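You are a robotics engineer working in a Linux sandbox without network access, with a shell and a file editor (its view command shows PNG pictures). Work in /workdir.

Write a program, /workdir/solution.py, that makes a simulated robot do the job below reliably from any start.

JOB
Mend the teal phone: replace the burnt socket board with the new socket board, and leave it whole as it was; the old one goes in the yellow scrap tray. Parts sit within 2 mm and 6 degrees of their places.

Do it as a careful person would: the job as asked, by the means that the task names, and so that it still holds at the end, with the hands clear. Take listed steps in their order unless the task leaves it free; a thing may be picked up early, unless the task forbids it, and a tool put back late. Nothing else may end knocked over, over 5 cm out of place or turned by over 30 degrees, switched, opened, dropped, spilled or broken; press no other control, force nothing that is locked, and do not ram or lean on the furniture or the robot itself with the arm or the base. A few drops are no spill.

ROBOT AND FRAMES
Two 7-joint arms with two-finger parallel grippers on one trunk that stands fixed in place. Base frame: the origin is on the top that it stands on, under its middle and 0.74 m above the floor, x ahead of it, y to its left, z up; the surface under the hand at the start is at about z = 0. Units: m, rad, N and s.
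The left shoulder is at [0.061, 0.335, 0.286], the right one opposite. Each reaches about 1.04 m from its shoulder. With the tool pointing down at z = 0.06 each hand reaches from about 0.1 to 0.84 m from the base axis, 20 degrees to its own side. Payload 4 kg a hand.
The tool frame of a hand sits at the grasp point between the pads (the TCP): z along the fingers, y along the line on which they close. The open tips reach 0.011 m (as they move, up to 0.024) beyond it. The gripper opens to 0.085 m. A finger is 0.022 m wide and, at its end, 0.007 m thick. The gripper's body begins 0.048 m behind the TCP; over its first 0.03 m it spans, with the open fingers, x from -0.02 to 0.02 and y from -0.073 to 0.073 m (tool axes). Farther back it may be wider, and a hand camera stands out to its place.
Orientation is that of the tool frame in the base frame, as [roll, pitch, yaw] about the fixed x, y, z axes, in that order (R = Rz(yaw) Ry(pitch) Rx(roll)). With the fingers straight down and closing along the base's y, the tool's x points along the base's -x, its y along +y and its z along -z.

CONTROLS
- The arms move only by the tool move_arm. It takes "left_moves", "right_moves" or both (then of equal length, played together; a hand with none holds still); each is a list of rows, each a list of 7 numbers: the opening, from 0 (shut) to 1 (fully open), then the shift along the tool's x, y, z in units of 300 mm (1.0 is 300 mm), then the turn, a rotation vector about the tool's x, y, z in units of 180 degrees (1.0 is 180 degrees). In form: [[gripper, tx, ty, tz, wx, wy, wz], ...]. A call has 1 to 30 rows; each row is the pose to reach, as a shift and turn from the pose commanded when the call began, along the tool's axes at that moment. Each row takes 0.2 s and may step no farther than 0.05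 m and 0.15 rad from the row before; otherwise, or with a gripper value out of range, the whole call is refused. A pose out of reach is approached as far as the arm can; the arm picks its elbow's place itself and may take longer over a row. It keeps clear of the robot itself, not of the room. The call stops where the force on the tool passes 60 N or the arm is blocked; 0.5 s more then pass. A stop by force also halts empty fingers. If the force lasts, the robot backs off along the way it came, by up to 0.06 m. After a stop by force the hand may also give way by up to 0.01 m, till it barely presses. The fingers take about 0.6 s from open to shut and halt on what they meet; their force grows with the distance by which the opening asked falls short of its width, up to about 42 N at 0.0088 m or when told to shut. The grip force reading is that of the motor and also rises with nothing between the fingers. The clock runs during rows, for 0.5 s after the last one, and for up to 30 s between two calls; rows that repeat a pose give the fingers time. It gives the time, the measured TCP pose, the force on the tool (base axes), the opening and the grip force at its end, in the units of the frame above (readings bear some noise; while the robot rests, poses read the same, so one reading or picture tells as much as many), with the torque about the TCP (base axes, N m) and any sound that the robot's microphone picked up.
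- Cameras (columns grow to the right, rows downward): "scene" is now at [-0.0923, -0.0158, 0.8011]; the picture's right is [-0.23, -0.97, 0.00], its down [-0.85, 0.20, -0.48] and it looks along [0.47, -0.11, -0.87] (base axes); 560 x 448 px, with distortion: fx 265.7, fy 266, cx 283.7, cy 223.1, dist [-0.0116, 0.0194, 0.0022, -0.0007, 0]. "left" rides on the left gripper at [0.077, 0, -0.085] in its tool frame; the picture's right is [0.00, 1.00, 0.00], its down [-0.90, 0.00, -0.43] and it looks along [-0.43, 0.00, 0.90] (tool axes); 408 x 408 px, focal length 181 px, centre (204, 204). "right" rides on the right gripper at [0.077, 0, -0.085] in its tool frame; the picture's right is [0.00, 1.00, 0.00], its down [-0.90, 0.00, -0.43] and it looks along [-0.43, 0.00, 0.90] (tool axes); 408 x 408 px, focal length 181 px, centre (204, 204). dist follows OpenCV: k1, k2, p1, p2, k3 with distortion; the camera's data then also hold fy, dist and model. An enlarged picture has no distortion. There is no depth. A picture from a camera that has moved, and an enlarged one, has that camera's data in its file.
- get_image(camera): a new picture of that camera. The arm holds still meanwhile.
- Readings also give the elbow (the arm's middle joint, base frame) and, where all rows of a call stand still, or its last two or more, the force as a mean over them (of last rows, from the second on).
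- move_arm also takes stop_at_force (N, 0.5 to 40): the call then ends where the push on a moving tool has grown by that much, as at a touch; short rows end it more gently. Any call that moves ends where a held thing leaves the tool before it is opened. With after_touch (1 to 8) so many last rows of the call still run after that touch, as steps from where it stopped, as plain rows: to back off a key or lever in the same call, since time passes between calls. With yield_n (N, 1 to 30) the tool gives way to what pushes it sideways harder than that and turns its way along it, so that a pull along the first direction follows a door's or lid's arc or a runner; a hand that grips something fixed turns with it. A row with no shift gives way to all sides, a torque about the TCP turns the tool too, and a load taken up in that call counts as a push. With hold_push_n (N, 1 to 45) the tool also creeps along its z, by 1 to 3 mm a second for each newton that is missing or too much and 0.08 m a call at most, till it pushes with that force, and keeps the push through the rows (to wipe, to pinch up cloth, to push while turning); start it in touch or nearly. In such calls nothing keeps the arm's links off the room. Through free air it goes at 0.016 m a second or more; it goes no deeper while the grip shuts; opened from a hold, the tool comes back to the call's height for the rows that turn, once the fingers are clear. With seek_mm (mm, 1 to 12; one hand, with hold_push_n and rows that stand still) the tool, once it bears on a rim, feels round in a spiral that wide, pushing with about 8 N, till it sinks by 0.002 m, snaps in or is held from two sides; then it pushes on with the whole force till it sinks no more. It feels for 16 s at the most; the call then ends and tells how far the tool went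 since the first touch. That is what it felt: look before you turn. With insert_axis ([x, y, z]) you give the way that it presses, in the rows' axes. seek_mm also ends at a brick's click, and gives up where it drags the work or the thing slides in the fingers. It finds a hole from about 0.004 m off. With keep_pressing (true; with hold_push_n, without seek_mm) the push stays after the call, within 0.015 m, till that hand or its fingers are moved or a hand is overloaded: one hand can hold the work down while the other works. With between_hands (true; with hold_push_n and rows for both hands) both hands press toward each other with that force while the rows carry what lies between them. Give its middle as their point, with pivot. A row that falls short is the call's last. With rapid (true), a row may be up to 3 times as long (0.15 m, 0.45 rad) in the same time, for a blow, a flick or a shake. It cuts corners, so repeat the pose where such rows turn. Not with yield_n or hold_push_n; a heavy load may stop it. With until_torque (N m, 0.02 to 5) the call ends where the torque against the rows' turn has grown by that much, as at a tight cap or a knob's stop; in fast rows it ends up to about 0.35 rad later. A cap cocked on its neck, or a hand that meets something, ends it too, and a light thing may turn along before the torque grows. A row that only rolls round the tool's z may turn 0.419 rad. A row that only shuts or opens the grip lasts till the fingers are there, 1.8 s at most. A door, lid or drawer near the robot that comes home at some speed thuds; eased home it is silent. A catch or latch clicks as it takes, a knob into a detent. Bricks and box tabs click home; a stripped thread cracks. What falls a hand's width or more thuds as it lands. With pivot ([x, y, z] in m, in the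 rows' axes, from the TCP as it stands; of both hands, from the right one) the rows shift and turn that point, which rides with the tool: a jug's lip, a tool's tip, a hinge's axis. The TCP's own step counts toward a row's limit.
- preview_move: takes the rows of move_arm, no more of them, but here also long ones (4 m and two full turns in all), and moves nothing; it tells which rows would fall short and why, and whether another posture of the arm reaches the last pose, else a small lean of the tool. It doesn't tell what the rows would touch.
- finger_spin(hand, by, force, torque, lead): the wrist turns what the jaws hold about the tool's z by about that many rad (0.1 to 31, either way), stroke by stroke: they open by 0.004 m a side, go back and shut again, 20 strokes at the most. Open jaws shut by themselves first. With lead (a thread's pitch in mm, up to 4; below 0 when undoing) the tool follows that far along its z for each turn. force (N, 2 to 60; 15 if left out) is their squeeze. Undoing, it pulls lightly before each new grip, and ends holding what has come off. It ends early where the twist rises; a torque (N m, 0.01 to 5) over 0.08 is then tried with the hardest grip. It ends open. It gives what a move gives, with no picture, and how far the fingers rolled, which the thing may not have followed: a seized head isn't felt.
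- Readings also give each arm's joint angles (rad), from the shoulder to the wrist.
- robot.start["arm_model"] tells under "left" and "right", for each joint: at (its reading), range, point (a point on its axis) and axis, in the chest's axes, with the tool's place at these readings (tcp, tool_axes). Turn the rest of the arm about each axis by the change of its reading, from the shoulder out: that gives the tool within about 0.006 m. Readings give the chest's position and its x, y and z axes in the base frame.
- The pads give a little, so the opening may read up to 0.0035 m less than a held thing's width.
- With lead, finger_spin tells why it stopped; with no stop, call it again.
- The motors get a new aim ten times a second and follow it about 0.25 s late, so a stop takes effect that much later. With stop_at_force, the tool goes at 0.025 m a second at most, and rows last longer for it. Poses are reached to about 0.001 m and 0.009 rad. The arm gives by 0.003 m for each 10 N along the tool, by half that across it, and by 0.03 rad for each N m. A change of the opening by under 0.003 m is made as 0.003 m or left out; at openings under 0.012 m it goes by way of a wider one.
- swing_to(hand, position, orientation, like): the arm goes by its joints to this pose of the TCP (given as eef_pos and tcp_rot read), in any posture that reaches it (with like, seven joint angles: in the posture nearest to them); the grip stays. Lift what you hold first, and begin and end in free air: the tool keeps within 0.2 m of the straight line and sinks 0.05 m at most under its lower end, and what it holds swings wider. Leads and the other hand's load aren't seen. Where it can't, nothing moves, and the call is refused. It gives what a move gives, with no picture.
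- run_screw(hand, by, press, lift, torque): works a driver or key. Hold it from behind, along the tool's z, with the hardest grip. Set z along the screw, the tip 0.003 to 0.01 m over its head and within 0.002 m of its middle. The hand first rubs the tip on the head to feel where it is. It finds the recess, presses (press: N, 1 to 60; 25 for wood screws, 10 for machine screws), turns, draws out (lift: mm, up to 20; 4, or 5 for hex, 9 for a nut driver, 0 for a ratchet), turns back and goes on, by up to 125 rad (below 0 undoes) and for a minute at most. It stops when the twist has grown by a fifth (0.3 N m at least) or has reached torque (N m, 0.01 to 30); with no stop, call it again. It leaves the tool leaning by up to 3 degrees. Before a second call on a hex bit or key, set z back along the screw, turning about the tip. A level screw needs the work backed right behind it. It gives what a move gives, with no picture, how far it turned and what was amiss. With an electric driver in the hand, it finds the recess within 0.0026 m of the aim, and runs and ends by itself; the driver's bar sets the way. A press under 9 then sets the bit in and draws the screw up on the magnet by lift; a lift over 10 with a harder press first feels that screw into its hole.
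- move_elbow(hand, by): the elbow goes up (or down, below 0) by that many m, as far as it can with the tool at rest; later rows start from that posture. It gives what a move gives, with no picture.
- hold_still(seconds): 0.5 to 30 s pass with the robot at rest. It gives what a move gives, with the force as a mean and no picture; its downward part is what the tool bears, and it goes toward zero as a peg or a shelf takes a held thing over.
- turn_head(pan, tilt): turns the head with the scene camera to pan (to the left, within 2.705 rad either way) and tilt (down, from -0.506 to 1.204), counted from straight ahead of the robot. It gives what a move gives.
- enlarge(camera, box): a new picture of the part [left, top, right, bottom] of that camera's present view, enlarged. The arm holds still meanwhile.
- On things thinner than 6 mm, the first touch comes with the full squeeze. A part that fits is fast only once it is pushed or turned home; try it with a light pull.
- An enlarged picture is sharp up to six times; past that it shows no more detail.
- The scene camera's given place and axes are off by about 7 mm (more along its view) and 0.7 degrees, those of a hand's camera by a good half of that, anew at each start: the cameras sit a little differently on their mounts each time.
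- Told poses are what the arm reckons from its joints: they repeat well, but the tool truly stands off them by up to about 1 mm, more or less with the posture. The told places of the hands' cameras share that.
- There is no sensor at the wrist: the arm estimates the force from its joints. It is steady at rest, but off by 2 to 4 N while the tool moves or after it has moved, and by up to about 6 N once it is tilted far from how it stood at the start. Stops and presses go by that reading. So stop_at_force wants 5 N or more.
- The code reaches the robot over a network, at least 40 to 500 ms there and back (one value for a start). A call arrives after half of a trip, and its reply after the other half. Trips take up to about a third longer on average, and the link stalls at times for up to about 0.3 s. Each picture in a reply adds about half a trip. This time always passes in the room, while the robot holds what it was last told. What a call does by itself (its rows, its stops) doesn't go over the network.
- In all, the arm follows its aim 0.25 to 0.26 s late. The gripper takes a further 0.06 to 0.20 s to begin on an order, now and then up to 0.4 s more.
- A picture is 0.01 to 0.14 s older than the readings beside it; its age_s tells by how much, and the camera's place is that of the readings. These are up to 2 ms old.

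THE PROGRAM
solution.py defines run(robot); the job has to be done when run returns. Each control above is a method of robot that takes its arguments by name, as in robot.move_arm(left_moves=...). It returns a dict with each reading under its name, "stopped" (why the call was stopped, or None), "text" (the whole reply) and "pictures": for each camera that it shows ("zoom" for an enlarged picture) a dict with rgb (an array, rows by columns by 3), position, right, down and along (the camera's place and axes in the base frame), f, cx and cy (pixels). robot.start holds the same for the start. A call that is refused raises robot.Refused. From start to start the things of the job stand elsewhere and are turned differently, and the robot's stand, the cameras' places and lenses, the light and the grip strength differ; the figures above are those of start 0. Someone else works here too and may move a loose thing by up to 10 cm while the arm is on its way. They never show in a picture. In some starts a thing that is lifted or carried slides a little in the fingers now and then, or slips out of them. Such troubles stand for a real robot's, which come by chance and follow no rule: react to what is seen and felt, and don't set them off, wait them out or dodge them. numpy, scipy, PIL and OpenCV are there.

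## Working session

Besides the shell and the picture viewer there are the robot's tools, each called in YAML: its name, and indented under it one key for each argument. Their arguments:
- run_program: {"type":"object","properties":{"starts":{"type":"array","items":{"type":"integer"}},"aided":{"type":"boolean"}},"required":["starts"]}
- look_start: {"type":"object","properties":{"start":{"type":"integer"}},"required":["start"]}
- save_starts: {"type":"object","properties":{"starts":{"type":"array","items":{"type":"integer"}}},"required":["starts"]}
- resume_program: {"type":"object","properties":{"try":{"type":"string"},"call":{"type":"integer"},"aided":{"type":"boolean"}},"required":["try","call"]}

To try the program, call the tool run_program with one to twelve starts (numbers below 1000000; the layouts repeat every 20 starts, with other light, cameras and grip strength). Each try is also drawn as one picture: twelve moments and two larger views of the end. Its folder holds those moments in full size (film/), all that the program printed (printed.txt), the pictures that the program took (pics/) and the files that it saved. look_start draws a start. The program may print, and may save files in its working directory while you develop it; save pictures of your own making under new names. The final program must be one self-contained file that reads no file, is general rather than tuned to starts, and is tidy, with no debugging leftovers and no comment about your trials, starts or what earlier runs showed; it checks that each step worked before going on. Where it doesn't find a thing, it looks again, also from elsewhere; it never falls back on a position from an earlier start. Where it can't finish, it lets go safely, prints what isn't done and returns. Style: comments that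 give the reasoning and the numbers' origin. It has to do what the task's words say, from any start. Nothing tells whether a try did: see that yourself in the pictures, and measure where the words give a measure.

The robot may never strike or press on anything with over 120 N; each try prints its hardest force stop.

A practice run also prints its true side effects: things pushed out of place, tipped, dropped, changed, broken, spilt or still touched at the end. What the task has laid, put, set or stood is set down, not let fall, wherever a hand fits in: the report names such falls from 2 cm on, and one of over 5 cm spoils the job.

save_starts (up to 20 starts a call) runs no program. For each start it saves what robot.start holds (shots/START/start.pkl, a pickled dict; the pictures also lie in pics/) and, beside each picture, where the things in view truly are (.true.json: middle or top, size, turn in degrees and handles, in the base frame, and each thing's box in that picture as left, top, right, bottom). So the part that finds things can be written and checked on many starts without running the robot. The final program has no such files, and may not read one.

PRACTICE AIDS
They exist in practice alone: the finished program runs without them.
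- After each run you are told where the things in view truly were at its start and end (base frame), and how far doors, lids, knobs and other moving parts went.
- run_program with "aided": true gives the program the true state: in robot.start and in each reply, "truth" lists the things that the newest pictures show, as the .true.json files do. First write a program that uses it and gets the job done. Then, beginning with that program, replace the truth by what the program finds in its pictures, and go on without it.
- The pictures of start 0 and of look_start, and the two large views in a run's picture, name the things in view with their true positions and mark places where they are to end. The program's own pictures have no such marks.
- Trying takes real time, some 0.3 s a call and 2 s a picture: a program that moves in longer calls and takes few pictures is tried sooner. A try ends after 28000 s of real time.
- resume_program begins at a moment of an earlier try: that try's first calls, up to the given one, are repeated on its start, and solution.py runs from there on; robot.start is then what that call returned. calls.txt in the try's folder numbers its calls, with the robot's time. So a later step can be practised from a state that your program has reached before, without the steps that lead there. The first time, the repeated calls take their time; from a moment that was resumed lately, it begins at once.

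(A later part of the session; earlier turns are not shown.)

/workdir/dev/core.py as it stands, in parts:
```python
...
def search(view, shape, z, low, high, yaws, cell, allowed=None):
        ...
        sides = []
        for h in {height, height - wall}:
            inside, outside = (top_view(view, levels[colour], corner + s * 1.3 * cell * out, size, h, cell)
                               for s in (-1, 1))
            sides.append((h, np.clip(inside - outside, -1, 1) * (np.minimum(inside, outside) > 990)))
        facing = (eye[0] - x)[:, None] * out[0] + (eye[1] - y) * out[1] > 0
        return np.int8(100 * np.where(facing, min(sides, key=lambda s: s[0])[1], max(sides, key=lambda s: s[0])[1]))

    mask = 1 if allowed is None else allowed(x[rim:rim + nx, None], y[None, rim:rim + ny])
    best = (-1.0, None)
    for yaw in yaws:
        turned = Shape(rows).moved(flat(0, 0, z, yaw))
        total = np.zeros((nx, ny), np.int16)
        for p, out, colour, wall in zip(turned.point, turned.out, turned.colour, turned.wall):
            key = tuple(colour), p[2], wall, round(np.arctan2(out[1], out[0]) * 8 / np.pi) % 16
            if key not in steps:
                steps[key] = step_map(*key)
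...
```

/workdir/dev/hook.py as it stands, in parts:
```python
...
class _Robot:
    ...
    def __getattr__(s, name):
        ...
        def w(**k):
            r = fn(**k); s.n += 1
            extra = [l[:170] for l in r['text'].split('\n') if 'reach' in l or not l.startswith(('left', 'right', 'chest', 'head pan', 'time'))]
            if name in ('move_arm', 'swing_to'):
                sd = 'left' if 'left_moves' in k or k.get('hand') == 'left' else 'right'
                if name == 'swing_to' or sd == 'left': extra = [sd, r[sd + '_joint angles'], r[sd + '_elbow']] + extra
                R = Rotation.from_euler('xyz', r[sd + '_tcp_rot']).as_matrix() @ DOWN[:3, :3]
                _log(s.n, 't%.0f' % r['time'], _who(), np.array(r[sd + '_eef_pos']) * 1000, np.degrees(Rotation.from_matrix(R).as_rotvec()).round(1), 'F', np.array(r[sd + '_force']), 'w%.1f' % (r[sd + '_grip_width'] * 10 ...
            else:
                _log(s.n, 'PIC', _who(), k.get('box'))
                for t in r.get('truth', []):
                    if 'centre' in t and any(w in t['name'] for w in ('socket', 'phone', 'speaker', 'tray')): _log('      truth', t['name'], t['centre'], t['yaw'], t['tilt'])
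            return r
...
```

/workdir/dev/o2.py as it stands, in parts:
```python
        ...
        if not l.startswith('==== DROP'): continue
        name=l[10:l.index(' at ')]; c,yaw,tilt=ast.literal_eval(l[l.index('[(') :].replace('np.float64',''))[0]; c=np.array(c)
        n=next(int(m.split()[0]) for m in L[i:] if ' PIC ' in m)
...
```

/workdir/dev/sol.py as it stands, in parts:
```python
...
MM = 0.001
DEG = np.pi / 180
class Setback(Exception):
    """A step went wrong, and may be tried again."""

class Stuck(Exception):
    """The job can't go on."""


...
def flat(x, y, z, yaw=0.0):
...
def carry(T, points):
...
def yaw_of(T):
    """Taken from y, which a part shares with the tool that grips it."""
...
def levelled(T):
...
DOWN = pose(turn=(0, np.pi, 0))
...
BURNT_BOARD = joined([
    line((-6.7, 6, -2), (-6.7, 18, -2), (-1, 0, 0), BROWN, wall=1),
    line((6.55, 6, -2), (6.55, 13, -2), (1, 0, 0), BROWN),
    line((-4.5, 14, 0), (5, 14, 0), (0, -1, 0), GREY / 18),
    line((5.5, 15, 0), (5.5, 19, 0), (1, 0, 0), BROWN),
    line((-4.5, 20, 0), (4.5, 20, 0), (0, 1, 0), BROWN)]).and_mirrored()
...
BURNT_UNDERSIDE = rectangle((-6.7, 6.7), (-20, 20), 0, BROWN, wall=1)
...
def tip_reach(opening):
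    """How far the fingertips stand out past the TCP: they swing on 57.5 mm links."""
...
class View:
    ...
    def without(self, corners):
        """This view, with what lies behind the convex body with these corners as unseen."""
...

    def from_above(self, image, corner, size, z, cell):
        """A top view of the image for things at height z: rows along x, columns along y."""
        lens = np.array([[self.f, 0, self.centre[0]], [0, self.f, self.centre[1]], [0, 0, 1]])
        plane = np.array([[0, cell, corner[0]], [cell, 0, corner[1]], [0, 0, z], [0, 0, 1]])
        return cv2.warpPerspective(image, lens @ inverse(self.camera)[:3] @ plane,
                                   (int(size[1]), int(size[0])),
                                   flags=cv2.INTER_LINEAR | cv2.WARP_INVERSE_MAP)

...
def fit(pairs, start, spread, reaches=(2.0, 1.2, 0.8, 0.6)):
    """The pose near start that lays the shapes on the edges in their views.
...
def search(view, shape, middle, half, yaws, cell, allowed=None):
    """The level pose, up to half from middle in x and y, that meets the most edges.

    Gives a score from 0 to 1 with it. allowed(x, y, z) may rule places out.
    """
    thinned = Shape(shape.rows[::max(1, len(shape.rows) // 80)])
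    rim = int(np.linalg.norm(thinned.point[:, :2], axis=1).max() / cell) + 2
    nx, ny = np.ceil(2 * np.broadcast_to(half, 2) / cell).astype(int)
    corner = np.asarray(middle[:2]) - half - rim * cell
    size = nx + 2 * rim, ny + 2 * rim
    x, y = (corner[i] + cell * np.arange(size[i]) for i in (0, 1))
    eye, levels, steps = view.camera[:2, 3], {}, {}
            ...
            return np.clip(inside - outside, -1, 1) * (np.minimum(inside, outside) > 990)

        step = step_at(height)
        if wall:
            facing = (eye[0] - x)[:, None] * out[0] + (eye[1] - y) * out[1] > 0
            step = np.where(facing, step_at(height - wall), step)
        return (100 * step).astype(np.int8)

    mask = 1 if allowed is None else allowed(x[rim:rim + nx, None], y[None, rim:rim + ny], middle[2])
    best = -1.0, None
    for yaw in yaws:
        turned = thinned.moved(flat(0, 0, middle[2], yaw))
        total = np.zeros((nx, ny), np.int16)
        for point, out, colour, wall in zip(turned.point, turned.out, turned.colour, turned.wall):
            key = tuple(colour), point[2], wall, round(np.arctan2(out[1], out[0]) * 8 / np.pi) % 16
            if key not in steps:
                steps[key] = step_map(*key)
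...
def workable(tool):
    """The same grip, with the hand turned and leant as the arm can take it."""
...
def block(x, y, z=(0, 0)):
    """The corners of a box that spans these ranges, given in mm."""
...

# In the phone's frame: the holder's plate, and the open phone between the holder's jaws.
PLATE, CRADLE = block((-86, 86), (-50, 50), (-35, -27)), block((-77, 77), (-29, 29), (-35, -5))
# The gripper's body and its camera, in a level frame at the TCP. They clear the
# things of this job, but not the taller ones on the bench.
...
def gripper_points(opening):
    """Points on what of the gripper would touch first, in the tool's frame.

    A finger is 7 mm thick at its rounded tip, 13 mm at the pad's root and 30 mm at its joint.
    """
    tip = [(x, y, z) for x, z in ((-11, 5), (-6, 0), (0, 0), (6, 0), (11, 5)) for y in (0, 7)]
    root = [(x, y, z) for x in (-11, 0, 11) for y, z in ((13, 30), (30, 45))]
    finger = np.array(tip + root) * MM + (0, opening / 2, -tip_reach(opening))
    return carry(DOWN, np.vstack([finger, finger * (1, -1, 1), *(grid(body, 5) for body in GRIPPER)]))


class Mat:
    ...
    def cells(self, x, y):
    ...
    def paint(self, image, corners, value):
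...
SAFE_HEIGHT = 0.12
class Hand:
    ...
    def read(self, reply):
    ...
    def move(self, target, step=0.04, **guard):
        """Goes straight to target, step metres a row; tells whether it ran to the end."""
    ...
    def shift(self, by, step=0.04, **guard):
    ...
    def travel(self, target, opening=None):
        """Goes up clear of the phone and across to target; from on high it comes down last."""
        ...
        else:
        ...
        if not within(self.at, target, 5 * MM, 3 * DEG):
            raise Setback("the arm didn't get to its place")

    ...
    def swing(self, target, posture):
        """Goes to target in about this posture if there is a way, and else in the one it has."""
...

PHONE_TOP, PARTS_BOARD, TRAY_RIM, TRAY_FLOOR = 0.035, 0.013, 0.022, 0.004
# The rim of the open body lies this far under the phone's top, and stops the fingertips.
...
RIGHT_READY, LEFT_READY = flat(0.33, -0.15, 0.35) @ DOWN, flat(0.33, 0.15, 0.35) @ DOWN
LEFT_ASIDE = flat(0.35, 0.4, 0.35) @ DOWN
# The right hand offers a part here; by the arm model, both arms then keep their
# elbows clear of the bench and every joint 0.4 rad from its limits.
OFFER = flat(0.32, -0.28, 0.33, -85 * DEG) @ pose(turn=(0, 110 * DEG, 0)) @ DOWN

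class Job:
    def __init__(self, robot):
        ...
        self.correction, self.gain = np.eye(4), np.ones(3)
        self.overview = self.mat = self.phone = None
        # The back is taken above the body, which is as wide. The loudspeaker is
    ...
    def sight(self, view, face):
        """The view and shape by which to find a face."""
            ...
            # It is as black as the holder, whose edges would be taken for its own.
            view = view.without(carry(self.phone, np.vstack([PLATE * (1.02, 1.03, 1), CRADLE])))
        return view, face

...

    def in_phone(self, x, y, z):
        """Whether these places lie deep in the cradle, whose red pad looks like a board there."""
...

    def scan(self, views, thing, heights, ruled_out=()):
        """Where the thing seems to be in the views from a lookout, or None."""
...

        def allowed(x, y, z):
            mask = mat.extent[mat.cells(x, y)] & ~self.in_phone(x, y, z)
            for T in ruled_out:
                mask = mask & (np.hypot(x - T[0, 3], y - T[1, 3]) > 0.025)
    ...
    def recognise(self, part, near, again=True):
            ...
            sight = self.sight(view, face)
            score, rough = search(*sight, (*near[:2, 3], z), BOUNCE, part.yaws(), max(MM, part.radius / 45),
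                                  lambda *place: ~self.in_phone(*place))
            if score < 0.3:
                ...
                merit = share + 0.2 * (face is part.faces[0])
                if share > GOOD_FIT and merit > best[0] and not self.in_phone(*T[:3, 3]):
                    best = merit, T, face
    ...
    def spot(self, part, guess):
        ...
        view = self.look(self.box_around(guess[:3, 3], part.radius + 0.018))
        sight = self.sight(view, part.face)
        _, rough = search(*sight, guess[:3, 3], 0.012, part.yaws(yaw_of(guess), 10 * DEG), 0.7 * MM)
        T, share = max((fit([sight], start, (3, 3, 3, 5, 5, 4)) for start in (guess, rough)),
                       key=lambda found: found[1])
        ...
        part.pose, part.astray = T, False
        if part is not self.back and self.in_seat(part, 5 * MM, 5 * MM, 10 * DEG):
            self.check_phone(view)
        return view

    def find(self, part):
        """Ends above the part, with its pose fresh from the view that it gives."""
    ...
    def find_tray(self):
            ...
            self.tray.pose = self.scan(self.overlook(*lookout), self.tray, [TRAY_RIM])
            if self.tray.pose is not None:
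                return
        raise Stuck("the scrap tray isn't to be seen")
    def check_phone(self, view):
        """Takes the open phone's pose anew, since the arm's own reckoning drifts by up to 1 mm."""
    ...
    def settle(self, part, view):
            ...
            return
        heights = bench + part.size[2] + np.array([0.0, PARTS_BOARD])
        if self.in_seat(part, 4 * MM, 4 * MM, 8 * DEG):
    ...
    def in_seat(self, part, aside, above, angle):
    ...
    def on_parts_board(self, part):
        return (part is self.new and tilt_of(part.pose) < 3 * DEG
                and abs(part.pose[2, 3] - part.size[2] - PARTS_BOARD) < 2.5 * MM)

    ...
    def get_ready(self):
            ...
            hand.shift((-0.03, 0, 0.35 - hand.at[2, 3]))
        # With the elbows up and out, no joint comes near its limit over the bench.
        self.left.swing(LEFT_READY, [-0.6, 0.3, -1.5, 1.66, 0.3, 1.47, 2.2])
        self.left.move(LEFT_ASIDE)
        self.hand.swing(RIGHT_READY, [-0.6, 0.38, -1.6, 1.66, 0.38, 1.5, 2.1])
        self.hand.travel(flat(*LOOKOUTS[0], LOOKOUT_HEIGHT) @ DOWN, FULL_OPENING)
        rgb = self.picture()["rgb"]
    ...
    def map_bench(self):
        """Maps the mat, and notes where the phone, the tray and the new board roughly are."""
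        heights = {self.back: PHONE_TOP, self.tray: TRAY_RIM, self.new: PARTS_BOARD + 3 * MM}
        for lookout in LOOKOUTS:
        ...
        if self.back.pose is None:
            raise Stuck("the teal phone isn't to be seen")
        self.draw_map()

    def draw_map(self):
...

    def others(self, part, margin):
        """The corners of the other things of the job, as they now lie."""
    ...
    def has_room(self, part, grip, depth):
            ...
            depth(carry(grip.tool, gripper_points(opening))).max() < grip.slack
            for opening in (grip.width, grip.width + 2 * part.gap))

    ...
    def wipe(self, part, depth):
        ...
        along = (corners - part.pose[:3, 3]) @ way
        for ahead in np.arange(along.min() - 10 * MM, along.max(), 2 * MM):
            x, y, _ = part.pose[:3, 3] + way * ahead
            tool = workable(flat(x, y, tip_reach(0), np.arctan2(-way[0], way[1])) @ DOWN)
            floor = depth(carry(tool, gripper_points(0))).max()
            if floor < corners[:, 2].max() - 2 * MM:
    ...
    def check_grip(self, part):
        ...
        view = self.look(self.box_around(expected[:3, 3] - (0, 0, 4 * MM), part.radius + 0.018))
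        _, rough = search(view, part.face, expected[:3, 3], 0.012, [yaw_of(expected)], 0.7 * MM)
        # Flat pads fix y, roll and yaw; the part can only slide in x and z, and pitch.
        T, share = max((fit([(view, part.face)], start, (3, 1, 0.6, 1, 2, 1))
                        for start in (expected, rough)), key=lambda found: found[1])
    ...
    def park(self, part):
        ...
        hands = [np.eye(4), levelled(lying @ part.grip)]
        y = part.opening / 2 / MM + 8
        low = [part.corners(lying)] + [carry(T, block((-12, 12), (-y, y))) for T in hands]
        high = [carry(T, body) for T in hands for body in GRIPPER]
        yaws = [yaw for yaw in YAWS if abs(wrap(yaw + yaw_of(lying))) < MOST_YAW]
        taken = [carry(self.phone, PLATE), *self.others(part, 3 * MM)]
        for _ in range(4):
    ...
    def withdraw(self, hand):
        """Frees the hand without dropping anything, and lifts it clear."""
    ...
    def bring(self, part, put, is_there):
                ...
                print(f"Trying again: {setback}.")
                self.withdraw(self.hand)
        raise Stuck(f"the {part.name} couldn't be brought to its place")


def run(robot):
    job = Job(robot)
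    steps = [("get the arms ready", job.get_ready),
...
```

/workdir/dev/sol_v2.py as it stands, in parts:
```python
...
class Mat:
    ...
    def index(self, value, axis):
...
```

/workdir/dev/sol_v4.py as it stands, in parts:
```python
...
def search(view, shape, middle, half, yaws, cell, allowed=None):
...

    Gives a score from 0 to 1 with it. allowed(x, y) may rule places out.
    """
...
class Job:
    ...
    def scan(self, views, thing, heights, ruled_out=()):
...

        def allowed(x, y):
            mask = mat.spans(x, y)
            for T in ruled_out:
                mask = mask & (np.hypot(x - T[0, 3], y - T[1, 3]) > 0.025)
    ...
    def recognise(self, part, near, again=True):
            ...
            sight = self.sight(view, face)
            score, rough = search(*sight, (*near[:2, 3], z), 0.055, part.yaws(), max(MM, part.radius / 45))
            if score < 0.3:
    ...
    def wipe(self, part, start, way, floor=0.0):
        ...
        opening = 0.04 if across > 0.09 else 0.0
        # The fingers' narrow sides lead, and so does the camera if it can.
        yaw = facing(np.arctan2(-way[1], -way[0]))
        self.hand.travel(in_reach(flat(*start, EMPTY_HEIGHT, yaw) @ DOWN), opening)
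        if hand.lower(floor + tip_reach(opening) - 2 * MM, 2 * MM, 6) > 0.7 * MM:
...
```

View /tmp/f.png

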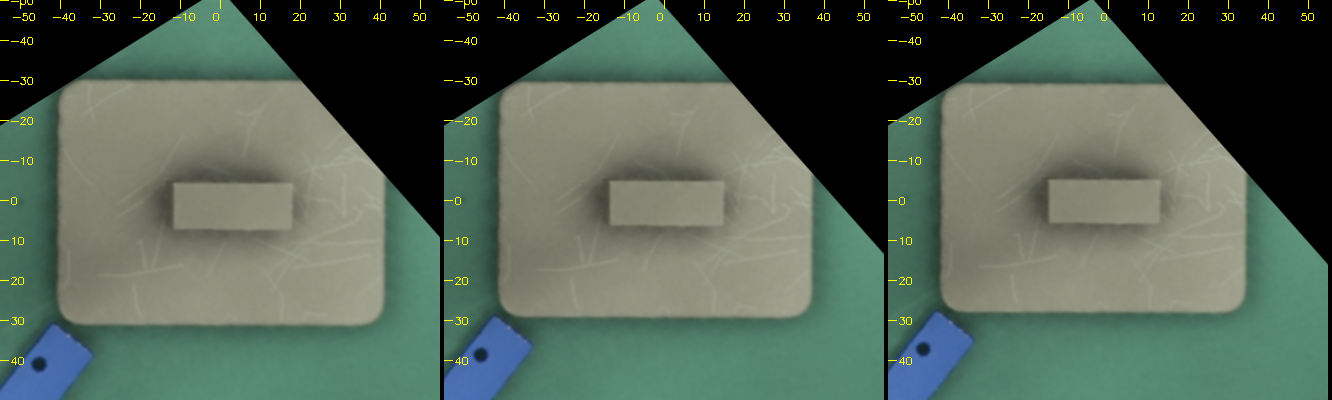

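```bash
cd /workdir; python - <<'EOF'
s=open('dev/sol.py').read()
def rep(a,b,n=1):
    global s
    assert s.count(a)==n,(s.count(a),a)
    s=s.replace(a,b)
def between(a,b,new):
    global s
    i=s.index(a); j=s.index(b,i)
    s=s[:i]+new+s[j:]

between('''    A finger is 7 mm thick at its rounded tip''','''    return carry(DOWN, np.vstack([finger''','''    A pad is 7 mm thick; its carrier, 15 mm wide, makes that 13 mm from 6 mm above
    the tip, and the joint 30 mm.
    """
    pad = [(x, y, z) for x, z in ((-11, 4), (-6, 0), (0, 0), (6, 0), (11, 4)) for y in (0, 7)]
    carrier = [(x, y, z) for x in (-7.5, 7.5) for y, z in ((13, 6), (30, 45))]
    finger = np.array(pad + carrier) * MM + (0, opening / 2, -tip_reach(opening))
''')
rep('''# In the phone's frame: the holder's plate, and the open phone between the holder's jaws.
PLATE, CRADLE = block((-86, 86), (-50, 50), (-35, -27)), block((-77, 77), (-29, 29), (-35, -5))
''','''# In the phone's frame, and 1 mm too large: the holder's plate, and the open phone between its jaws.
PLATE, CRADLE = block((-87, 87), (-51, 51), (-35, -27)), block((-79, 79), (-30, 30), (-35, -5))
# Likewise in the frame of the new board, as it lies at first: the parts board and its pedestal.
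PARTS_BOARD = [block((-31, 31), (-41, 41), (-16, -11)), block((-7, 7), (-15, 15), (-16, -3))]
''')
rep('''PHONE_TOP, PARTS_BOARD, TRAY_RIM''','''PHONE_TOP, PEDESTAL, TRAY_RIM''')
rep('''np.array([0.0, PARTS_BOARD])''','''np.array([0.0, PEDESTAL])''')
rep('''part.size[2] - PARTS_BOARD) < 2.5''','''part.size[2] - PEDESTAL) < 2.5''')
rep('''self.new: PARTS_BOARD + 3 * MM}''','''self.new: PEDESTAL + 3 * MM}''')
rep('''self.overview = self.mat = self.phone = None''','''self.overview = self.mat = self.phone = self.parts_board = None''')
rep('''            raise Stuck("the teal phone isn't to be seen")
''','''            raise Stuck("the teal phone isn't to be seen")
        self.parts_board = self.new.pose
''')
rep('''        if part is not self.back and self.in_seat(part, 5 * MM, 5 * MM, 10 * DEG):
            self.check_phone(view)
''','''        if part is not self.back and self.in_seat(part, 5 * MM, 5 * MM, 10 * DEG):
            self.check_phone(view)
        if self.on_parts_board(part):
            self.parts_board = levelled(T)
''')
between('''    def others(self, part, margin):''','''        if self.tray.pose is not None:
            self.mat.paint(heights''','''    def obstacles(self, part):
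        """The corners of the other things of the job, as they now lie."""
        bodies = [carry(self.phone, PLATE), carry(self.phone, CRADLE)]
        if self.parts_board is not None:
            bodies += [carry(self.parts_board, body) for body in PARTS_BOARD]
        return bodies + [thing.corners(thing.pose, 1 * MM)
                         for thing in (self.back, self.speaker, self.burnt, self.new, self.tray)
                         if thing is not part and thing.pose is not None]

    def relief(self, part):
        """A function that tells how deep points lie in the bench or in anything but this part."""
        heights = np.float32(self.mat.tall) * SAFE_HEIGHT
        for corners in sorted(self.obstacles(part), key=lambda corners: corners[:, 2].max()):
            self.mat.paint(heights, corners, corners[:, 2].max())
''')
rep('''taken = [carry(self.phone, PLATE), *self.others(part, 3 * MM)]''','''taken = self.obstacles(part)''')
rep('''        y = part.opening / 2 / MM + 8
''','''        y = part.opening / 2 / MM + 10
''')
rep('''np.arange(along.min() - 10 * MM, along.max(), 2 * MM)''','''np.arange(along.min() - 13 * MM, along.max(), 2 * MM)''')
rep('''            tool = workable(flat(x, y, tip_reach(0), np.arctan2(-way[0], way[1])) @ DOWN)
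''','''            # The fingers' narrow sides lead, and so does the camera if it can.
            tool = workable(flat(x, y, tip_reach(0), np.arctan2(-way[1], -way[0])) @ DOWN)
''')

# red
between('''    def in_phone(self, x, y, z):''','''    def scan(self''','')
rep('''        def allowed(x, y, z):
            mask = mat.extent[mat.cells(x, y)] & ~self.in_phone(x, y, z)
''','''        def allowed(x, y):
            mask = mat.extent[mat.cells(x, y)]
''')
rep('''allowed(x, y, z) may rule places out.''','''allowed(x, y) may rule places out.''')
rep('''allowed(x[rim:rim + nx, None], y[None, rim:rim + ny], middle[2])''','''allowed(x[rim:rim + nx, None], y[None, rim:rim + ny])''')
rep(''', max(MM, part.radius / 45),
                                  lambda *place: ~self.in_phone(*place))''',''', max(MM, part.radius / 45))''')
rep(''' and not self.in_phone(*T[:3, 3]):''',''':''')
rep('''            view = view.without(carry(self.phone, np.vstack([PLATE * (1.02, 1.03, 1), CRADLE])))
''','''            view = view.without(carry(self.phone, np.vstack([PLATE, CRADLE])))
        if face in (BURNT_BOARD, BURNT_UNDERSIDE):
            # The holder's red pads are as large as a board, and would pass for brown.
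            view = view.without_red()
''')
rep('''    def from_above(self''','''    def without_red(self):
        """This view, with all that is bright red and its blurred fringe turned dark grey."""
        view = copy.copy(self)
        red = np.uint8(self.rgb[..., 0] > 1.3 * self.rgb[..., 1] + 35)
        view.rgb = np.where(cv2.dilate(red, np.ones((3, 3), np.uint8))[..., None], np.float32(50), self.rgb)
        return view

    def from_above(self''')
rep('''        _, rough = search(view, part.face, expected[:3, 3], 0.012, [yaw_of(expected)], 0.7 * MM)
''','''        sight = self.sight(view, part.face)
        _, rough = search(*sight, expected[:3, 3], 0.012, [yaw_of(expected)], 0.7 * MM)
''')
rep('''fit([(view, part.face)], start, (3, 1, 0.6, 1, 2, 1))''','''fit([sight], start, (3, 1, 0.6, 1, 2, 1))''')

# cramped
rep('''class Stuck(Exception):''','''class Cramped(Setback):
    """The arm didn't get somewhere from the posture that it has."""


class Stuck(Exception):''')
rep('''raise Setback("the arm didn't get to its place")''','''raise Cramped("the arm didn't get to its place")''')
rep('''        # With the elbows up and out, no joint comes near its limit over the bench.
        self.left.swing(LEFT_READY, [-0.6, 0.3, -1.5, 1.66, 0.3, 1.47, 2.2])
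        self.left.move(LEFT_ASIDE)
        self.hand.swing(RIGHT_READY, [-0.6, 0.38, -1.6, 1.66, 0.38, 1.5, 2.1])
''','''        self.left.swing(LEFT_READY, LEFT_POSTURE)
        self.left.move(LEFT_ASIDE)
        self.hand.swing(RIGHT_READY, RIGHT_POSTURE)
''')
rep('''LEFT_ASIDE = flat(0.35, 0.4, 0.35) @ DOWN
''','''LEFT_ASIDE = flat(0.35, 0.4, 0.35) @ DOWN
# With the elbows up and out there, no joint comes near its limit over the bench.
RIGHT_POSTURE, LEFT_POSTURE = [-0.6, 0.38, -1.6, 1.66, 0.38, 1.5, 2.1], [-0.6, 0.3, -1.5, 1.66, 0.3, 1.47, 2.2]
''')
rep('''                self.withdraw(self.hand)
        raise Stuck(f"the {part.name} couldn't''','''                self.withdraw(self.hand)
                if isinstance(setback, Cramped):
                    self.hand.shift((0, 0, max(0.2 - self.hand.at[2, 3], 0)))
                    self.hand.move(RIGHT_READY)
                    self.hand.swing(RIGHT_READY, RIGHT_POSTURE)
        raise Stuck(f"the {part.name} couldn't''')
open('dev/sol.py','w').write(s)
h=open('dev/hook.py').read()
h=h.replace("if name == 'swing_to' or sd == 'left':","if name == 'swing_to' or sd == 'left' or 'out of reach' in r['text']:")
open('dev/hook.py','w').write(h)
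EOF
export PYTHONPATH=dev:$PYTHONPATH; python dev/o2.py 028_start{1,3,4,8,10} 030_start{13,17,10} 2>&1 | grep 'burnt\|rror' | sed 's/np.float64//g'; sed -n '812,848p' runs/030_start10/log.txt | grep -v 'truth [bnsyl]' | cut -c1-150
```

```text
start1 160 burnt board face 1 err [ 0. -0. -0.] tilt 8/175 4.2 0.02s 0 [] tips 7 drag [ 0. 25.]
start3 78 burnt board face 0 err [-2.  1.  3.] tilt 19/18 4.6 0.06s 9 [([0.0, 8.0, 16.0, 89.0], (0.014))] tips 8 drag [  6. -24.]
start4 76 burnt board face 0 err [-2. -0.  4.] tilt 12/14 3.5 0.03s 4 [([-0.0, -10.0, -0.0, 90.0], (0.014))] tips 30 drag [-22. -13.]
start8 102 burnt board face 1 err [-1. -0. -1.] tilt 4/180 4.5 0.02s 0 [] tips 1 drag [  0. -25.]
start10 164 burnt board face 1 err [-1.  1. -2.] tilt 29/142 4.7 0.02s 1 [([0.0, -0.0, -0.0, 90.0], (0.014))] tips 9 drag [-23.   6.]
start13 99 burnt board face 0 err [-3. -1.  1.] tilt 4/2 4.0 0.02s 5 [([-0.0, -0.0, -0.0, -0.0], (0.04))] tips 31 drag [-25.   0.]
start17 106 burnt board face 0 err [-2. -1.  1.] tilt 14/14 4.3 0.05s 2 [([-0.0, 14.0, 5.0, 90.0], (0.014))] tips 8 drag [-22. -13.]
start10 107 burnt board face 2 err [-0.  0.  1.] tilt 1/0 4.8 0.02s 3 [([6.0, 0.0, 0.0, 180.0], (0.04))] tips 5 drag [-10.  10.]
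      truth teal phone back [0.31, -0.128, 0.004] -92.0 0
    search spot<find<bring 1.00 [ 310.29 -128.05    8.31    0.      0.     -2.3 ]
    fit spot<find<bring q1.00 [ 310.39 -128.25    7.91   -0.41   -0.34   -2.42] d [-0.69 -0.33 -0.41  0.1  -0.55 -0.12]
    fit spot<find<bring q1.00 [ 310.39 -128.25    7.9    -0.39   -0.34   -2.42] d [ 0.11 -0.2  -0.41 -0.39 -0.35 -0.12]
    fit settle<bring<bring q1.00 [ 310.31 -128.28    8.42   -0.      0.01   -2.4 ] d [-0.08 -0.03 -0.53 -0.    0.01  0.02]
291 t452 mv<travel<grasp [ 311.  -128.    75.6] [ 0.   0.2 -2.4] F [0.9 0.  0. ] w72.1 g0
292 t454 mv<grasp<grasp [ 309.8 -128.4   28.4] [-0.2 -0.2 -2.4] F [ 1.3 -1.9 -0.8] w72.1 g0
293 t455 mv<grasp<grasp [ 310.7 -128.6   25.4] [-0.2 -0.2 -2.4] F [ 0.9 -1.5 -1.2] w72.1 g0
294 t456 mv<lower<grasp [ 310.8 -127.9   23.3] [ 0.1 -0.3 -2.5] F [ 2.1 -2.5  3.1] w72.4 g1
295 t458 mv<fingers<squeeze [ 311.4 -126.7   29. ] [ 0.2 -0.4 -2.5] F [ 0.2 -2.7 19.2] w45.2 g7
!!!! the fingers missed the phone back
296 t460 mv<fingers<withdraw [ 311.2 -126.6   29.7] [ 0.1 -0.3 -2.5] F [ 1.8 -2.3 -1.5] w51.7 g0
297 t462 mv<withdraw<withdraw [ 310.6 -128.5   67.8] [ 0.1 -0.4 -2.6] F [ 1.5 -1.1 -2.6] w51.7 g0
298 t463 mv<travel<spot [ 310.2 -128.5   74.2] [ 0.1 -0.4 -2.6] F [ 1.3 -2.  -1.3] w51.7 g0
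299 t464 mv<travel<spot [ 310.5 -128.5   73.4] [ 0.3  0.1 -2.6] F [ 2.  -1.8 -0.2] w72.4 g0
300 PIC spot<find<bring [106, 113, 292, 299]
      truth teal phone back [0.31, -0.124, 0.004] -92.0 0
    search spot<find<bring 1.00 [ 310.91 -123.48    8.42    0.      0.     -2.4 ]
    fit spot<find<bring q0.24 [ 310.82 -129.06    7.83   -0.4    -0.19   -2.54] d [ 0.55 -0.76 -0.59 -0.39 -0.21 -0.14]
    fit spot<find<bring q1.00 [ 311.04 -123.47    7.88   -0.67   -0.2    -2.51] d [ 0.14  0.01 -0.54 -0.67 -0.21 -0.11]
    fit settle<bring<bring q0.97 [ 310.94 -123.54    8.36   -0.      0.02   -2.48] d [-0.1  -0.07 -0.59 -0.    0.02  0.03]
!!!! WIPE phone back [ 310.94 -123.54    8.36   -0.      0.02   -2.48]
301 t466 mv<travel<wipe [ 324.1 -100.9   74.1] [ -0.3   0.4 -30. ] F [ 1.8 -2.2 -1.4] w0.0 g25
302 t471 mv<lower<wipe [ 324.4 -101.3   31.5] [ -0.2   0.4 -29.8] F [ 2.5 -1.4  0.4] w0.0 g21 stopped in row 23 (right hand): the force on the tool ch
303 t473 mv<lower<wipe [ 324.4 -101.1   31.5] [ -0.2   0.4 -29.8] F [ 1.5 -2.5  0.9] w0.0 g22 stopped in row 2 (right hand): the force on the tool cha
304 t474 mv<wipe<wipe [ 324.4 -101.1   31.3] [ -0.3   0.3 -29.8] F [ 1.  -3.2  5.3] w0.0 g20
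305 t476 mv<wipe<wipe [ 315.4 -116.7   31.7] [  0.1   0.1 -29.7] F [2.1 0.  4.2] w0.0 g21
!!!!   by [ -9.5  -16.45] tips at 8 [2.1 0.  4.2]
306 t478 mv<travel<recognise [ 314.5 -117.4   72.8] [ -0.1   0.1 -29.8] F [ 1.  -1.8 -0.7] w0.0 g25
307 t479 mv<travel<recognise [ 301.7 -140.2  119.6] [-0.1 -0.1 -0.1] F [ 1.3 -2.2 -1.6] w85.3 g0
```

```bash
cd /workdir; python - <<'EOF'
s=open('dev/sol.py').read()
a='''for opening in (grip.width, grip.width + 2 * part.gap))'''
assert a in s
s=s.replace(a,'''for opening in grip.width + np.linspace(0, 2 * part.gap, 4))''')
open('dev/sol.py','w').write(s)
EOF
cat dev/sol.py dev/hook.py dev/e_drop.py > solution.py
```

```text
(no output)
```

run_program:
  starts: [1,2,8,13,17,6]
  aided: true

```text
start 1: the program ran to its end; ended at 521 s after 282 calls; force stops 0; side effects: none; picture: runs/031_start1/film.png
truly, at the start (base frame, m): new socket board middle [0.223, 0.094, 0.015], turned -119.0 degrees; teal phone back middle [0.274, -0.04, 0.031], turned -90.0 degrees; yellow scrap tray top [0.153, -0.177, 0.004], turned -110.0 degrees; leaflet middle [0.488, -0.149, 0.133], turned -87.0 degrees; pencil middle [0.599, 0.236, 0.089], turned -9.0 degrees; pen middle [0.613, 0.208, 0.075], turned 49.0 degrees; pen middle [0.639, 0.204, 0.075], turned 111.0 degrees; pencil middle [0.662, 0.225, 0.089], turned 170.0 degrees; marker pen middle [0.627, 0.247, 0.072], turned 37.0 degrees; blue metal sleeve middle [0.381, 0.285, 0.043], turned -90.0 degrees; purple round cell middle [0.304, 0.241, 0.037], turned -90.0 degrees; pot of pens middle [0.63, 0.231, 0.049], turned -70.0 degrees; purple round cell middle [0.304, 0.273, 0.037], turned -90.0 degrees; yellow scrap tray middle [0.153, -0.177, 0.011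], turned -110.0 degrees; small parts board middle [0.223, 0.094, 0.007], turned -119.0 degrees; purple round cell middle [0.304, 0.305, 0.037], turned -90.0 degrees
truly, at the end (base frame, m): new socket board middle [0.223, 0.094, 0.015], turned -119.0 degrees; loudspeaker module middle [0.163, -0.03, 0.003], turned -97.0 degrees; teal phone back middle [0.3, -0.158, 0.004], turned -90.0 degrees; burnt socket board middle [0.17, -0.028, 0.003], turned -98.0 degrees; yellow scrap tray top [0.153, -0.177, 0.004], turned -110.0 degrees; small parts board middle [0.223, 0.094, 0.007], turned -119.0 degrees; yellow scrap tray middle [0.153, -0.177, 0.011], turned -110.0 degrees; orange dust cap middle [0.179, 0.22, 0.005], turned -90.0 degrees; orange dust cap middle [0.234, 0.22, 0.005], turned -90.0 degrees; purple round cell middle [0.304, 0.369, 0.037], turned -90.0 degrees; purple round cell middle [0.304, 0.337, 0.037], turned -90.0 degrees; blue metal sleeve middle [0.381, 0.285, 0.043], turned -90.0 degrees; purple round cell middle [0.304, 0.305, 0.037], turned -90.0 degrees; purple round cell middle [0.304, 0.241, 0.037], turned -90.0 degrees; purple round cell middle [0.304, 0.273, 0.037], turned -90.0 degrees; leaflet middle [0.548, 0.5, 0.133], turned -90.0 degrees
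Trying again: the phone back slipped out of the fingers.
Trying again: the loudspeaker slipped out of the fingers.
Trying again: the burnt board slipped out of the fingers.
Trying again: the fingers missed the burnt board.
Trying again: the fingers missed the burnt board.
Stopped: the burnt board couldn't be brought to its place. Not done: put the burnt board in the tray; set the new board on its pins; snap the loudspeaker in; snap the back on.

start 2: the program ran to its end; ended at 491 s after 332 calls; force stops 2, the hardest at 60 N; side effects: none; picture: runs/031_start2/film.png
truly, at the start (base frame, m): new socket board middle [0.192, -0.1, 0.015], turned -119.0 degrees; teal phone back middle [0.324, -0.14, 0.031], turned -90.0 degrees; yellow scrap tray top [0.36, -0.313, 0.004], turned -73.0 degrees; yellow scrap tray middle [0.36, -0.313, 0.011], turned -73.0 degrees; leaflet middle [0.588, -0.251, 0.133], turned -96.0 degrees; pencil middle [0.649, 0.136, 0.089], turned -9.0 degrees; pen middle [0.663, 0.108, 0.075], turned 49.0 degrees; purple round cell middle [0.354, 0.141, 0.037], turned -90.0 degrees; blue metal sleeve middle [0.431, 0.185, 0.043], turned -90.0 degrees; pen middle [0.689, 0.104, 0.075], turned 111.0 degrees; purple round cell middle [0.354, 0.173, 0.037], turned -90.0 degrees; pencil middle [0.712, 0.125, 0.089], turned 170.0 degrees; marker pen middle [0.677, 0.147, 0.072], turned 37.0 degrees; purple round cell middle [0.354, 0.205, 0.037], turned -90.0 degrees; pot of pens middle [0.68, 0.131, 0.049], turned -70.0 degrees; orange dust cap middle [0.284, 0.12, 0.005], turned -90.0 degrees
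truly, at the end (base frame, m): teal phone back middle [0.324, -0.14, 0.031], turned -90.0 degrees; burnt socket board middle [0.351, -0.314, 0.006], turned 12.0 degrees; yellow scrap tray top [0.36, -0.313, 0.004], turned -73.0 degrees; small parts board middle [0.192, -0.1, 0.007], turned -119.0 degrees; yellow scrap tray middle [0.36, -0.313, 0.011], turned -73.0 degrees; leaflet middle [0.588, -0.251, 0.133], turned -96.0 degrees; orange dust cap middle [0.284, 0.12, 0.005], turned -90.0 degrees; purple round cell middle [0.354, 0.141, 0.037], turned -90.0 degrees; orange dust cap middle [0.229, 0.12, 0.005], turned -90.0 degrees; purple round cell middle [0.354, 0.269, 0.037], turned -90.0 degrees; steel assembly stand middle [0.314, 0.4, 0.009], turned -90.0 degrees; purple round cell middle [0.354, 0.173, 0.037], turned -90.0 degrees; purple round cell middle [0.354, 0.237, 0.037], turned -90.0 degrees; leaflet middle [0.598, 0.4, 0.133], turned -90.0 degrees; blue metal sleeve middle [0.431, 0.185, 0.043], turned -90.0 degrees; purple round cell middle [0.354, 0.205, 0.037], turned -90.0 degrees
Trying again: the phone back slipped out of the fingers.
Trying again: the loudspeaker slipped out of the fingers.
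Trying again: the burnt board slipped out of the fingers.
Trying again: the fingers missed the burnt board.
Trying again: the fingers missed the burnt board.
Trying again: the fingers missed the burnt board.
Trying again: the fingers missed the burnt board.
Trying again: the fingers missed the burnt board.
Trying again: the loudspeaker slipped out of the fingers.
Trying again: the phone back slipped out of the fingers.
The phone is mended.

start 8: the program ran to its end; ended at 612 s after 408 calls; force stops 0; side effects: none; picture: runs/031_start8/film.png
truly, at the start (base frame, m): new socket board middle [0.28, 0.093, 0.015], turned -83.0 degrees; teal phone back middle [0.324, -0.09, 0.031], turned -90.0 degrees; yellow scrap tray top [0.147, -0.094, 0.004], turned -107.0 degrees; leaflet middle [0.566, -0.181, 0.133], turned -89.0 degrees; purple round cell middle [0.354, 0.191, 0.037], turned -90.0 degrees; purple round cell middle [0.354, 0.223, 0.037], turned -90.0 degrees; blue metal sleeve middle [0.431, 0.235, 0.043], turned -90.0 degrees; small parts board middle [0.28, 0.093, 0.007], turned -83.0 degrees; purple round cell middle [0.354, 0.255, 0.037], turned -90.0 degrees; orange dust cap middle [0.284, 0.17, 0.005], turned -90.0 degrees; purple round cell middle [0.354, 0.287, 0.037], turned -90.0 degrees; orange dust cap middle [0.229, 0.17, 0.005], turned -90.0 degrees; black cell holder middle [0.354, 0.255, 0.008], turned -90.0 degrees; purple round cell middle [0.354, 0.319, 0.037], turned -90.0 degrees; pencil middle [0.649, 0.186, 0.089], turned -9.0 degrees; white cell spacer middle [0.284, 0.275, 0.011], turned -90.0 degrees
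truly, at the end (base frame, m): new socket board middle [0.273, -0.09, 0.03], turned -90.0 degrees; teal phone back middle [0.324, -0.09, 0.031], turned -90.0 degrees; burnt socket board middle [0.138, -0.104, 0.006], turned -109.0 degrees; yellow scrap tray top [0.142, -0.093, 0.004], turned -106.0 degrees; yellow scrap tray middle [0.142, -0.093, 0.011], turned -106.0 degrees; small parts board middle [0.28, 0.093, 0.007], turned -83.0 degrees; leaflet middle [0.566, -0.181, 0.133], turned -89.0 degrees; orange dust cap middle [0.284, 0.17, 0.005], turned -90.0 degrees; purple round cell middle [0.354, 0.191, 0.037], turned -90.0 degrees; purple round cell middle [0.354, 0.319, 0.037], turned -90.0 degrees; orange dust cap middle [0.229, 0.17, 0.005], turned -90.0 degrees; purple round cell middle [0.354, 0.287, 0.037], turned -90.0 degrees; purple round cell middle [0.354, 0.223, 0.037], turned -90.0 degrees; purple round cell middle [0.354, 0.255, 0.037], turned -90.0 degrees; steel assembly stand middle [0.314, 0.45, 0.009], turned -90.0 degrees; blue metal sleeve middle [0.431, 0.235, 0.043], turned -90.0 degrees
Trying again: the phone back slipped out of the fingers.
Trying again: the loudspeaker slipped out of the fingers.
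Trying again: the burnt board slipped out of the fingers.
Trying again: the new board slipped out of the fingers.
Trying again: the fingers missed the new board.
Trying again: the loudspeaker slipped out of the fingers.
Trying again: the fingers missed the loudspeaker.
Trying again: the fingers missed the loudspeaker.
Trying again: the fingers missed the loudspeaker.
Trying again: the fingers missed the loudspeaker.
Trying again: the phone back slipped out of the fingers.
The phone is mended.

start 13: the program ran to its end; ended at 498 s after 291 calls; force stops 0; side effects: none; picture: runs/031_start13/film.png
truly, at the start (base frame, m): new socket board middle [0.23, 0.126, 0.015], turned -60.0 degrees; teal phone back middle [0.274, -0.04, 0.031], turned -90.0 degrees; yellow scrap tray top [0.28, -0.213, 0.004], turned -122.0 degrees; pencil middle [0.599, 0.236, 0.089], turned -9.0 degrees; pen middle [0.613, 0.208, 0.075], turned 49.0 degrees; leaflet middle [0.488, -0.108, 0.133], turned -86.0 degrees; pen middle [0.639, 0.204, 0.075], turned 111.0 degrees; blue metal sleeve middle [0.381, 0.285, 0.043], turned -90.0 degrees; pencil middle [0.662, 0.225, 0.089], turned 170.0 degrees; marker pen middle [0.627, 0.247, 0.072], turned 37.0 degrees; purple round cell middle [0.304, 0.241, 0.037], turned -90.0 degrees; pot of pens middle [0.63, 0.231, 0.049], turned -70.0 degrees; purple round cell middle [0.304, 0.273, 0.037], turned -90.0 degrees; purple round cell middle [0.304, 0.305, 0.037], turned -90.0 degrees; small parts board middle [0.23, 0.126, 0.007], turned -60.0 degrees; purple round cell middle [0.304, 0.337, 0.037], turned -90.0 degrees
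truly, at the end (base frame, m): new socket board middle [0.223, -0.04, 0.03], turned -90.0 degrees; teal phone back middle [0.274, -0.04, 0.031], turned -90.0 degrees; burnt socket board middle [0.281, -0.218, 0.006], turned -62.0 degrees; yellow scrap tray top [0.28, -0.213, 0.004], turned -122.0 degrees; leaflet middle [0.488, -0.108, 0.133], turned -86.0 degrees; yellow scrap tray middle [0.28, -0.213, 0.011], turned -122.0 degrees; small parts board middle [0.23, 0.126, 0.007], turned -60.0 degrees; orange dust cap middle [0.234, 0.22, 0.005], turned -90.0 degrees; purple round cell middle [0.304, 0.241, 0.037], turned -90.0 degrees; purple round cell middle [0.304, 0.369, 0.037], turned -90.0 degrees; purple round cell middle [0.304, 0.337, 0.037], turned -90.0 degrees; orange dust cap middle [0.179, 0.22, 0.005], turned -90.0 degrees; blue metal sleeve middle [0.381, 0.285, 0.043], turned -90.0 degrees; purple round cell middle [0.304, 0.305, 0.037], turned -90.0 degrees; purple round cell middle [0.304, 0.273, 0.037], turned -90.0 degrees; leaflet middle [0.548, 0.5, 0.133], turned -90.0 degrees
Trying again: the phone back slipped out of the fingers.
Trying again: the loudspeaker slipped out of the fingers.
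Trying again: the burnt board slipped out of the fingers.
Trying again: the new board slipped out of the fingers.
Trying again: the fingers met something above the new board.
Trying again: the loudspeaker slipped out of the fingers.
Trying again: the phone back slipped out of the fingers.
The phone is mended.

start 17: the program ran to its end; ended at 372 s after 266 calls; force stops 0; side effects: none; picture: runs/031_start17/film.png
truly, at the start (base frame, m): new socket board middle [0.269, 0.06, 0.015], turned -111.0 degrees; teal phone back middle [0.274, -0.09, 0.031], turned -90.0 degrees; yellow scrap tray top [0.261, -0.236, 0.004], turned -126.0 degrees; leaflet middle [0.495, -0.097, 0.133], turned -94.0 degrees; pencil middle [0.599, 0.186, 0.089], turned -9.0 degrees; pen middle [0.613, 0.158, 0.075], turned 49.0 degrees; pen middle [0.639, 0.154, 0.075], turned 111.0 degrees; pencil middle [0.662, 0.175, 0.089], turned 170.0 degrees; marker pen middle [0.627, 0.197, 0.072], turned 37.0 degrees; pen middle [0.649, 0.202, 0.075], turned -132.0 degrees; blue metal sleeve middle [0.381, 0.235, 0.043], turned -90.0 degrees; purple round cell middle [0.304, 0.191, 0.037], turned -90.0 degrees; yellow scrap tray middle [0.261, -0.236, 0.011], turned -126.0 degrees; pot of pens middle [0.63, 0.181, 0.049], turned -70.0 degrees; purple round cell middle [0.304, 0.223, 0.037], turned -90.0 degrees; small parts board middle [0.269, 0.06, 0.007], turned -111.0 degrees
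truly, at the end (base frame, m): new socket board middle [0.223, -0.09, 0.03], turned -90.0 degrees; teal phone back middle [0.274, -0.09, 0.031], turned -90.0 degrees; burnt socket board middle [0.264, -0.234, 0.006], turned 26.0 degrees; yellow scrap tray top [0.261, -0.236, 0.004], turned -126.0 degrees; yellow scrap tray middle [0.261, -0.236, 0.011], turned -126.0 degrees; small parts board middle [0.269, 0.06, 0.007], turned -111.0 degrees; leaflet middle [0.495, -0.097, 0.133], turned -94.0 degrees; orange dust cap middle [0.234, 0.17, 0.005], turned -90.0 degrees; purple round cell middle [0.304, 0.191, 0.037], turned -90.0 degrees; orange dust cap middle [0.179, 0.17, 0.005], turned -90.0 degrees; purple round cell middle [0.304, 0.319, 0.037], turned -90.0 degrees; leaflet middle [0.548, 0.45, 0.133], turned -90.0 degrees; purple round cell middle [0.304, 0.287, 0.037], turned -90.0 degrees; purple round cell middle [0.304, 0.223, 0.037], turned -90.0 degrees; purple round cell middle [0.304, 0.255, 0.037], turned -90.0 degrees; blue metal sleeve middle [0.381, 0.235, 0.043], turned -90.0 degrees
Trying again: the phone back slipped out of the fingers.
Trying again: the loudspeaker slipped out of the fingers.
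Trying again: the burnt board slipped out of the fingers.
Trying again: the new board slipped out of the fingers.
Trying again: the loudspeaker slipped out of the fingers.
Trying again: the phone back slipped out of the fingers.
The phone is mended.

start 6: the program ran to its end; ended at 456 s after 330 calls; force stops 0; side effects: none; picture: runs/031_start6/film.png
truly, at the start (base frame, m): new socket board middle [0.164, 0.06, 0.015], turned -80.0 degrees; teal phone back middle [0.274, -0.04, 0.031], turned -90.0 degrees; yellow scrap tray top [0.292, -0.238, 0.004], turned -83.0 degrees; pencil middle [0.599, 0.236, 0.089], turned -9.0 degrees; pen middle [0.613, 0.208, 0.075], turned 49.0 degrees; pen middle [0.639, 0.204, 0.075], turned 111.0 degrees; pencil middle [0.662, 0.225, 0.089], turned 170.0 degrees; marker pen middle [0.627, 0.247, 0.072], turned 37.0 degrees; pen middle [0.649, 0.252, 0.075], turned -132.0 degrees; pot of pens middle [0.63, 0.231, 0.049], turned -70.0 degrees; leaflet middle [0.554, -0.165, 0.133], turned -89.0 degrees; yellow scrap tray middle [0.292, -0.238, 0.011], turned -83.0 degrees; blue metal sleeve middle [0.381, 0.285, 0.043], turned -90.0 degrees; purple round cell middle [0.304, 0.241, 0.037], turned -90.0 degrees; purple round cell middle [0.304, 0.273, 0.037], turned -90.0 degrees; purple round cell middle [0.304, 0.305, 0.037], turned -90.0 degrees
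truly, at the end (base frame, m): teal phone back middle [0.274, -0.04, 0.031], turned -90.0 degrees; burnt socket board middle [0.297, -0.264, 0.006], turned 22.0 degrees; yellow scrap tray top [0.292, -0.238, 0.004], turned -83.0 degrees; small parts board middle [0.166, 0.07, 0.007], turned -76.0 degrees; yellow scrap tray middle [0.292, -0.238, 0.011], turned -83.0 degrees; leaflet middle [0.554, -0.165, 0.133], turned -89.0 degrees; orange dust cap middle [0.234, 0.22, 0.005], turned -90.0 degrees; purple round cell middle [0.304, 0.241, 0.037], turned -90.0 degrees; purple round cell middle [0.304, 0.369, 0.037], turned -90.0 degrees; purple round cell middle [0.304, 0.337, 0.037], turned -90.0 degrees; orange dust cap middle [0.179, 0.22, 0.005], turned -90.0 degrees; blue metal sleeve middle [0.381, 0.285, 0.043], turned -90.0 degrees; purple round cell middle [0.304, 0.305, 0.037], turned -90.0 degrees; purple round cell middle [0.304, 0.273, 0.037], turned -90.0 degrees; leaflet middle [0.548, 0.5, 0.133], turned -90.0 degrees; black cell holder middle [0.304, 0.305, 0.008], turned -90.0 degrees
Trying again: the phone back slipped out of the fingers.
Trying again: the loudspeaker slipped out of the fingers.
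Trying again: the burnt board slipped out of the fingers.
Trying again: the fingers missed the burnt board.
Trying again: the fingers missed the burnt board.
Trying again: the new board slipped out of the fingers.
Trying again: the fingers missed the new board.
Trying again: the fingers missed the new board.
Trying again: the fingers missed the new board.
Trying again: the loudspeaker slipped out of the fingers.
Trying again: the phone back slipped out of the fingers.
The phone is mended.
```

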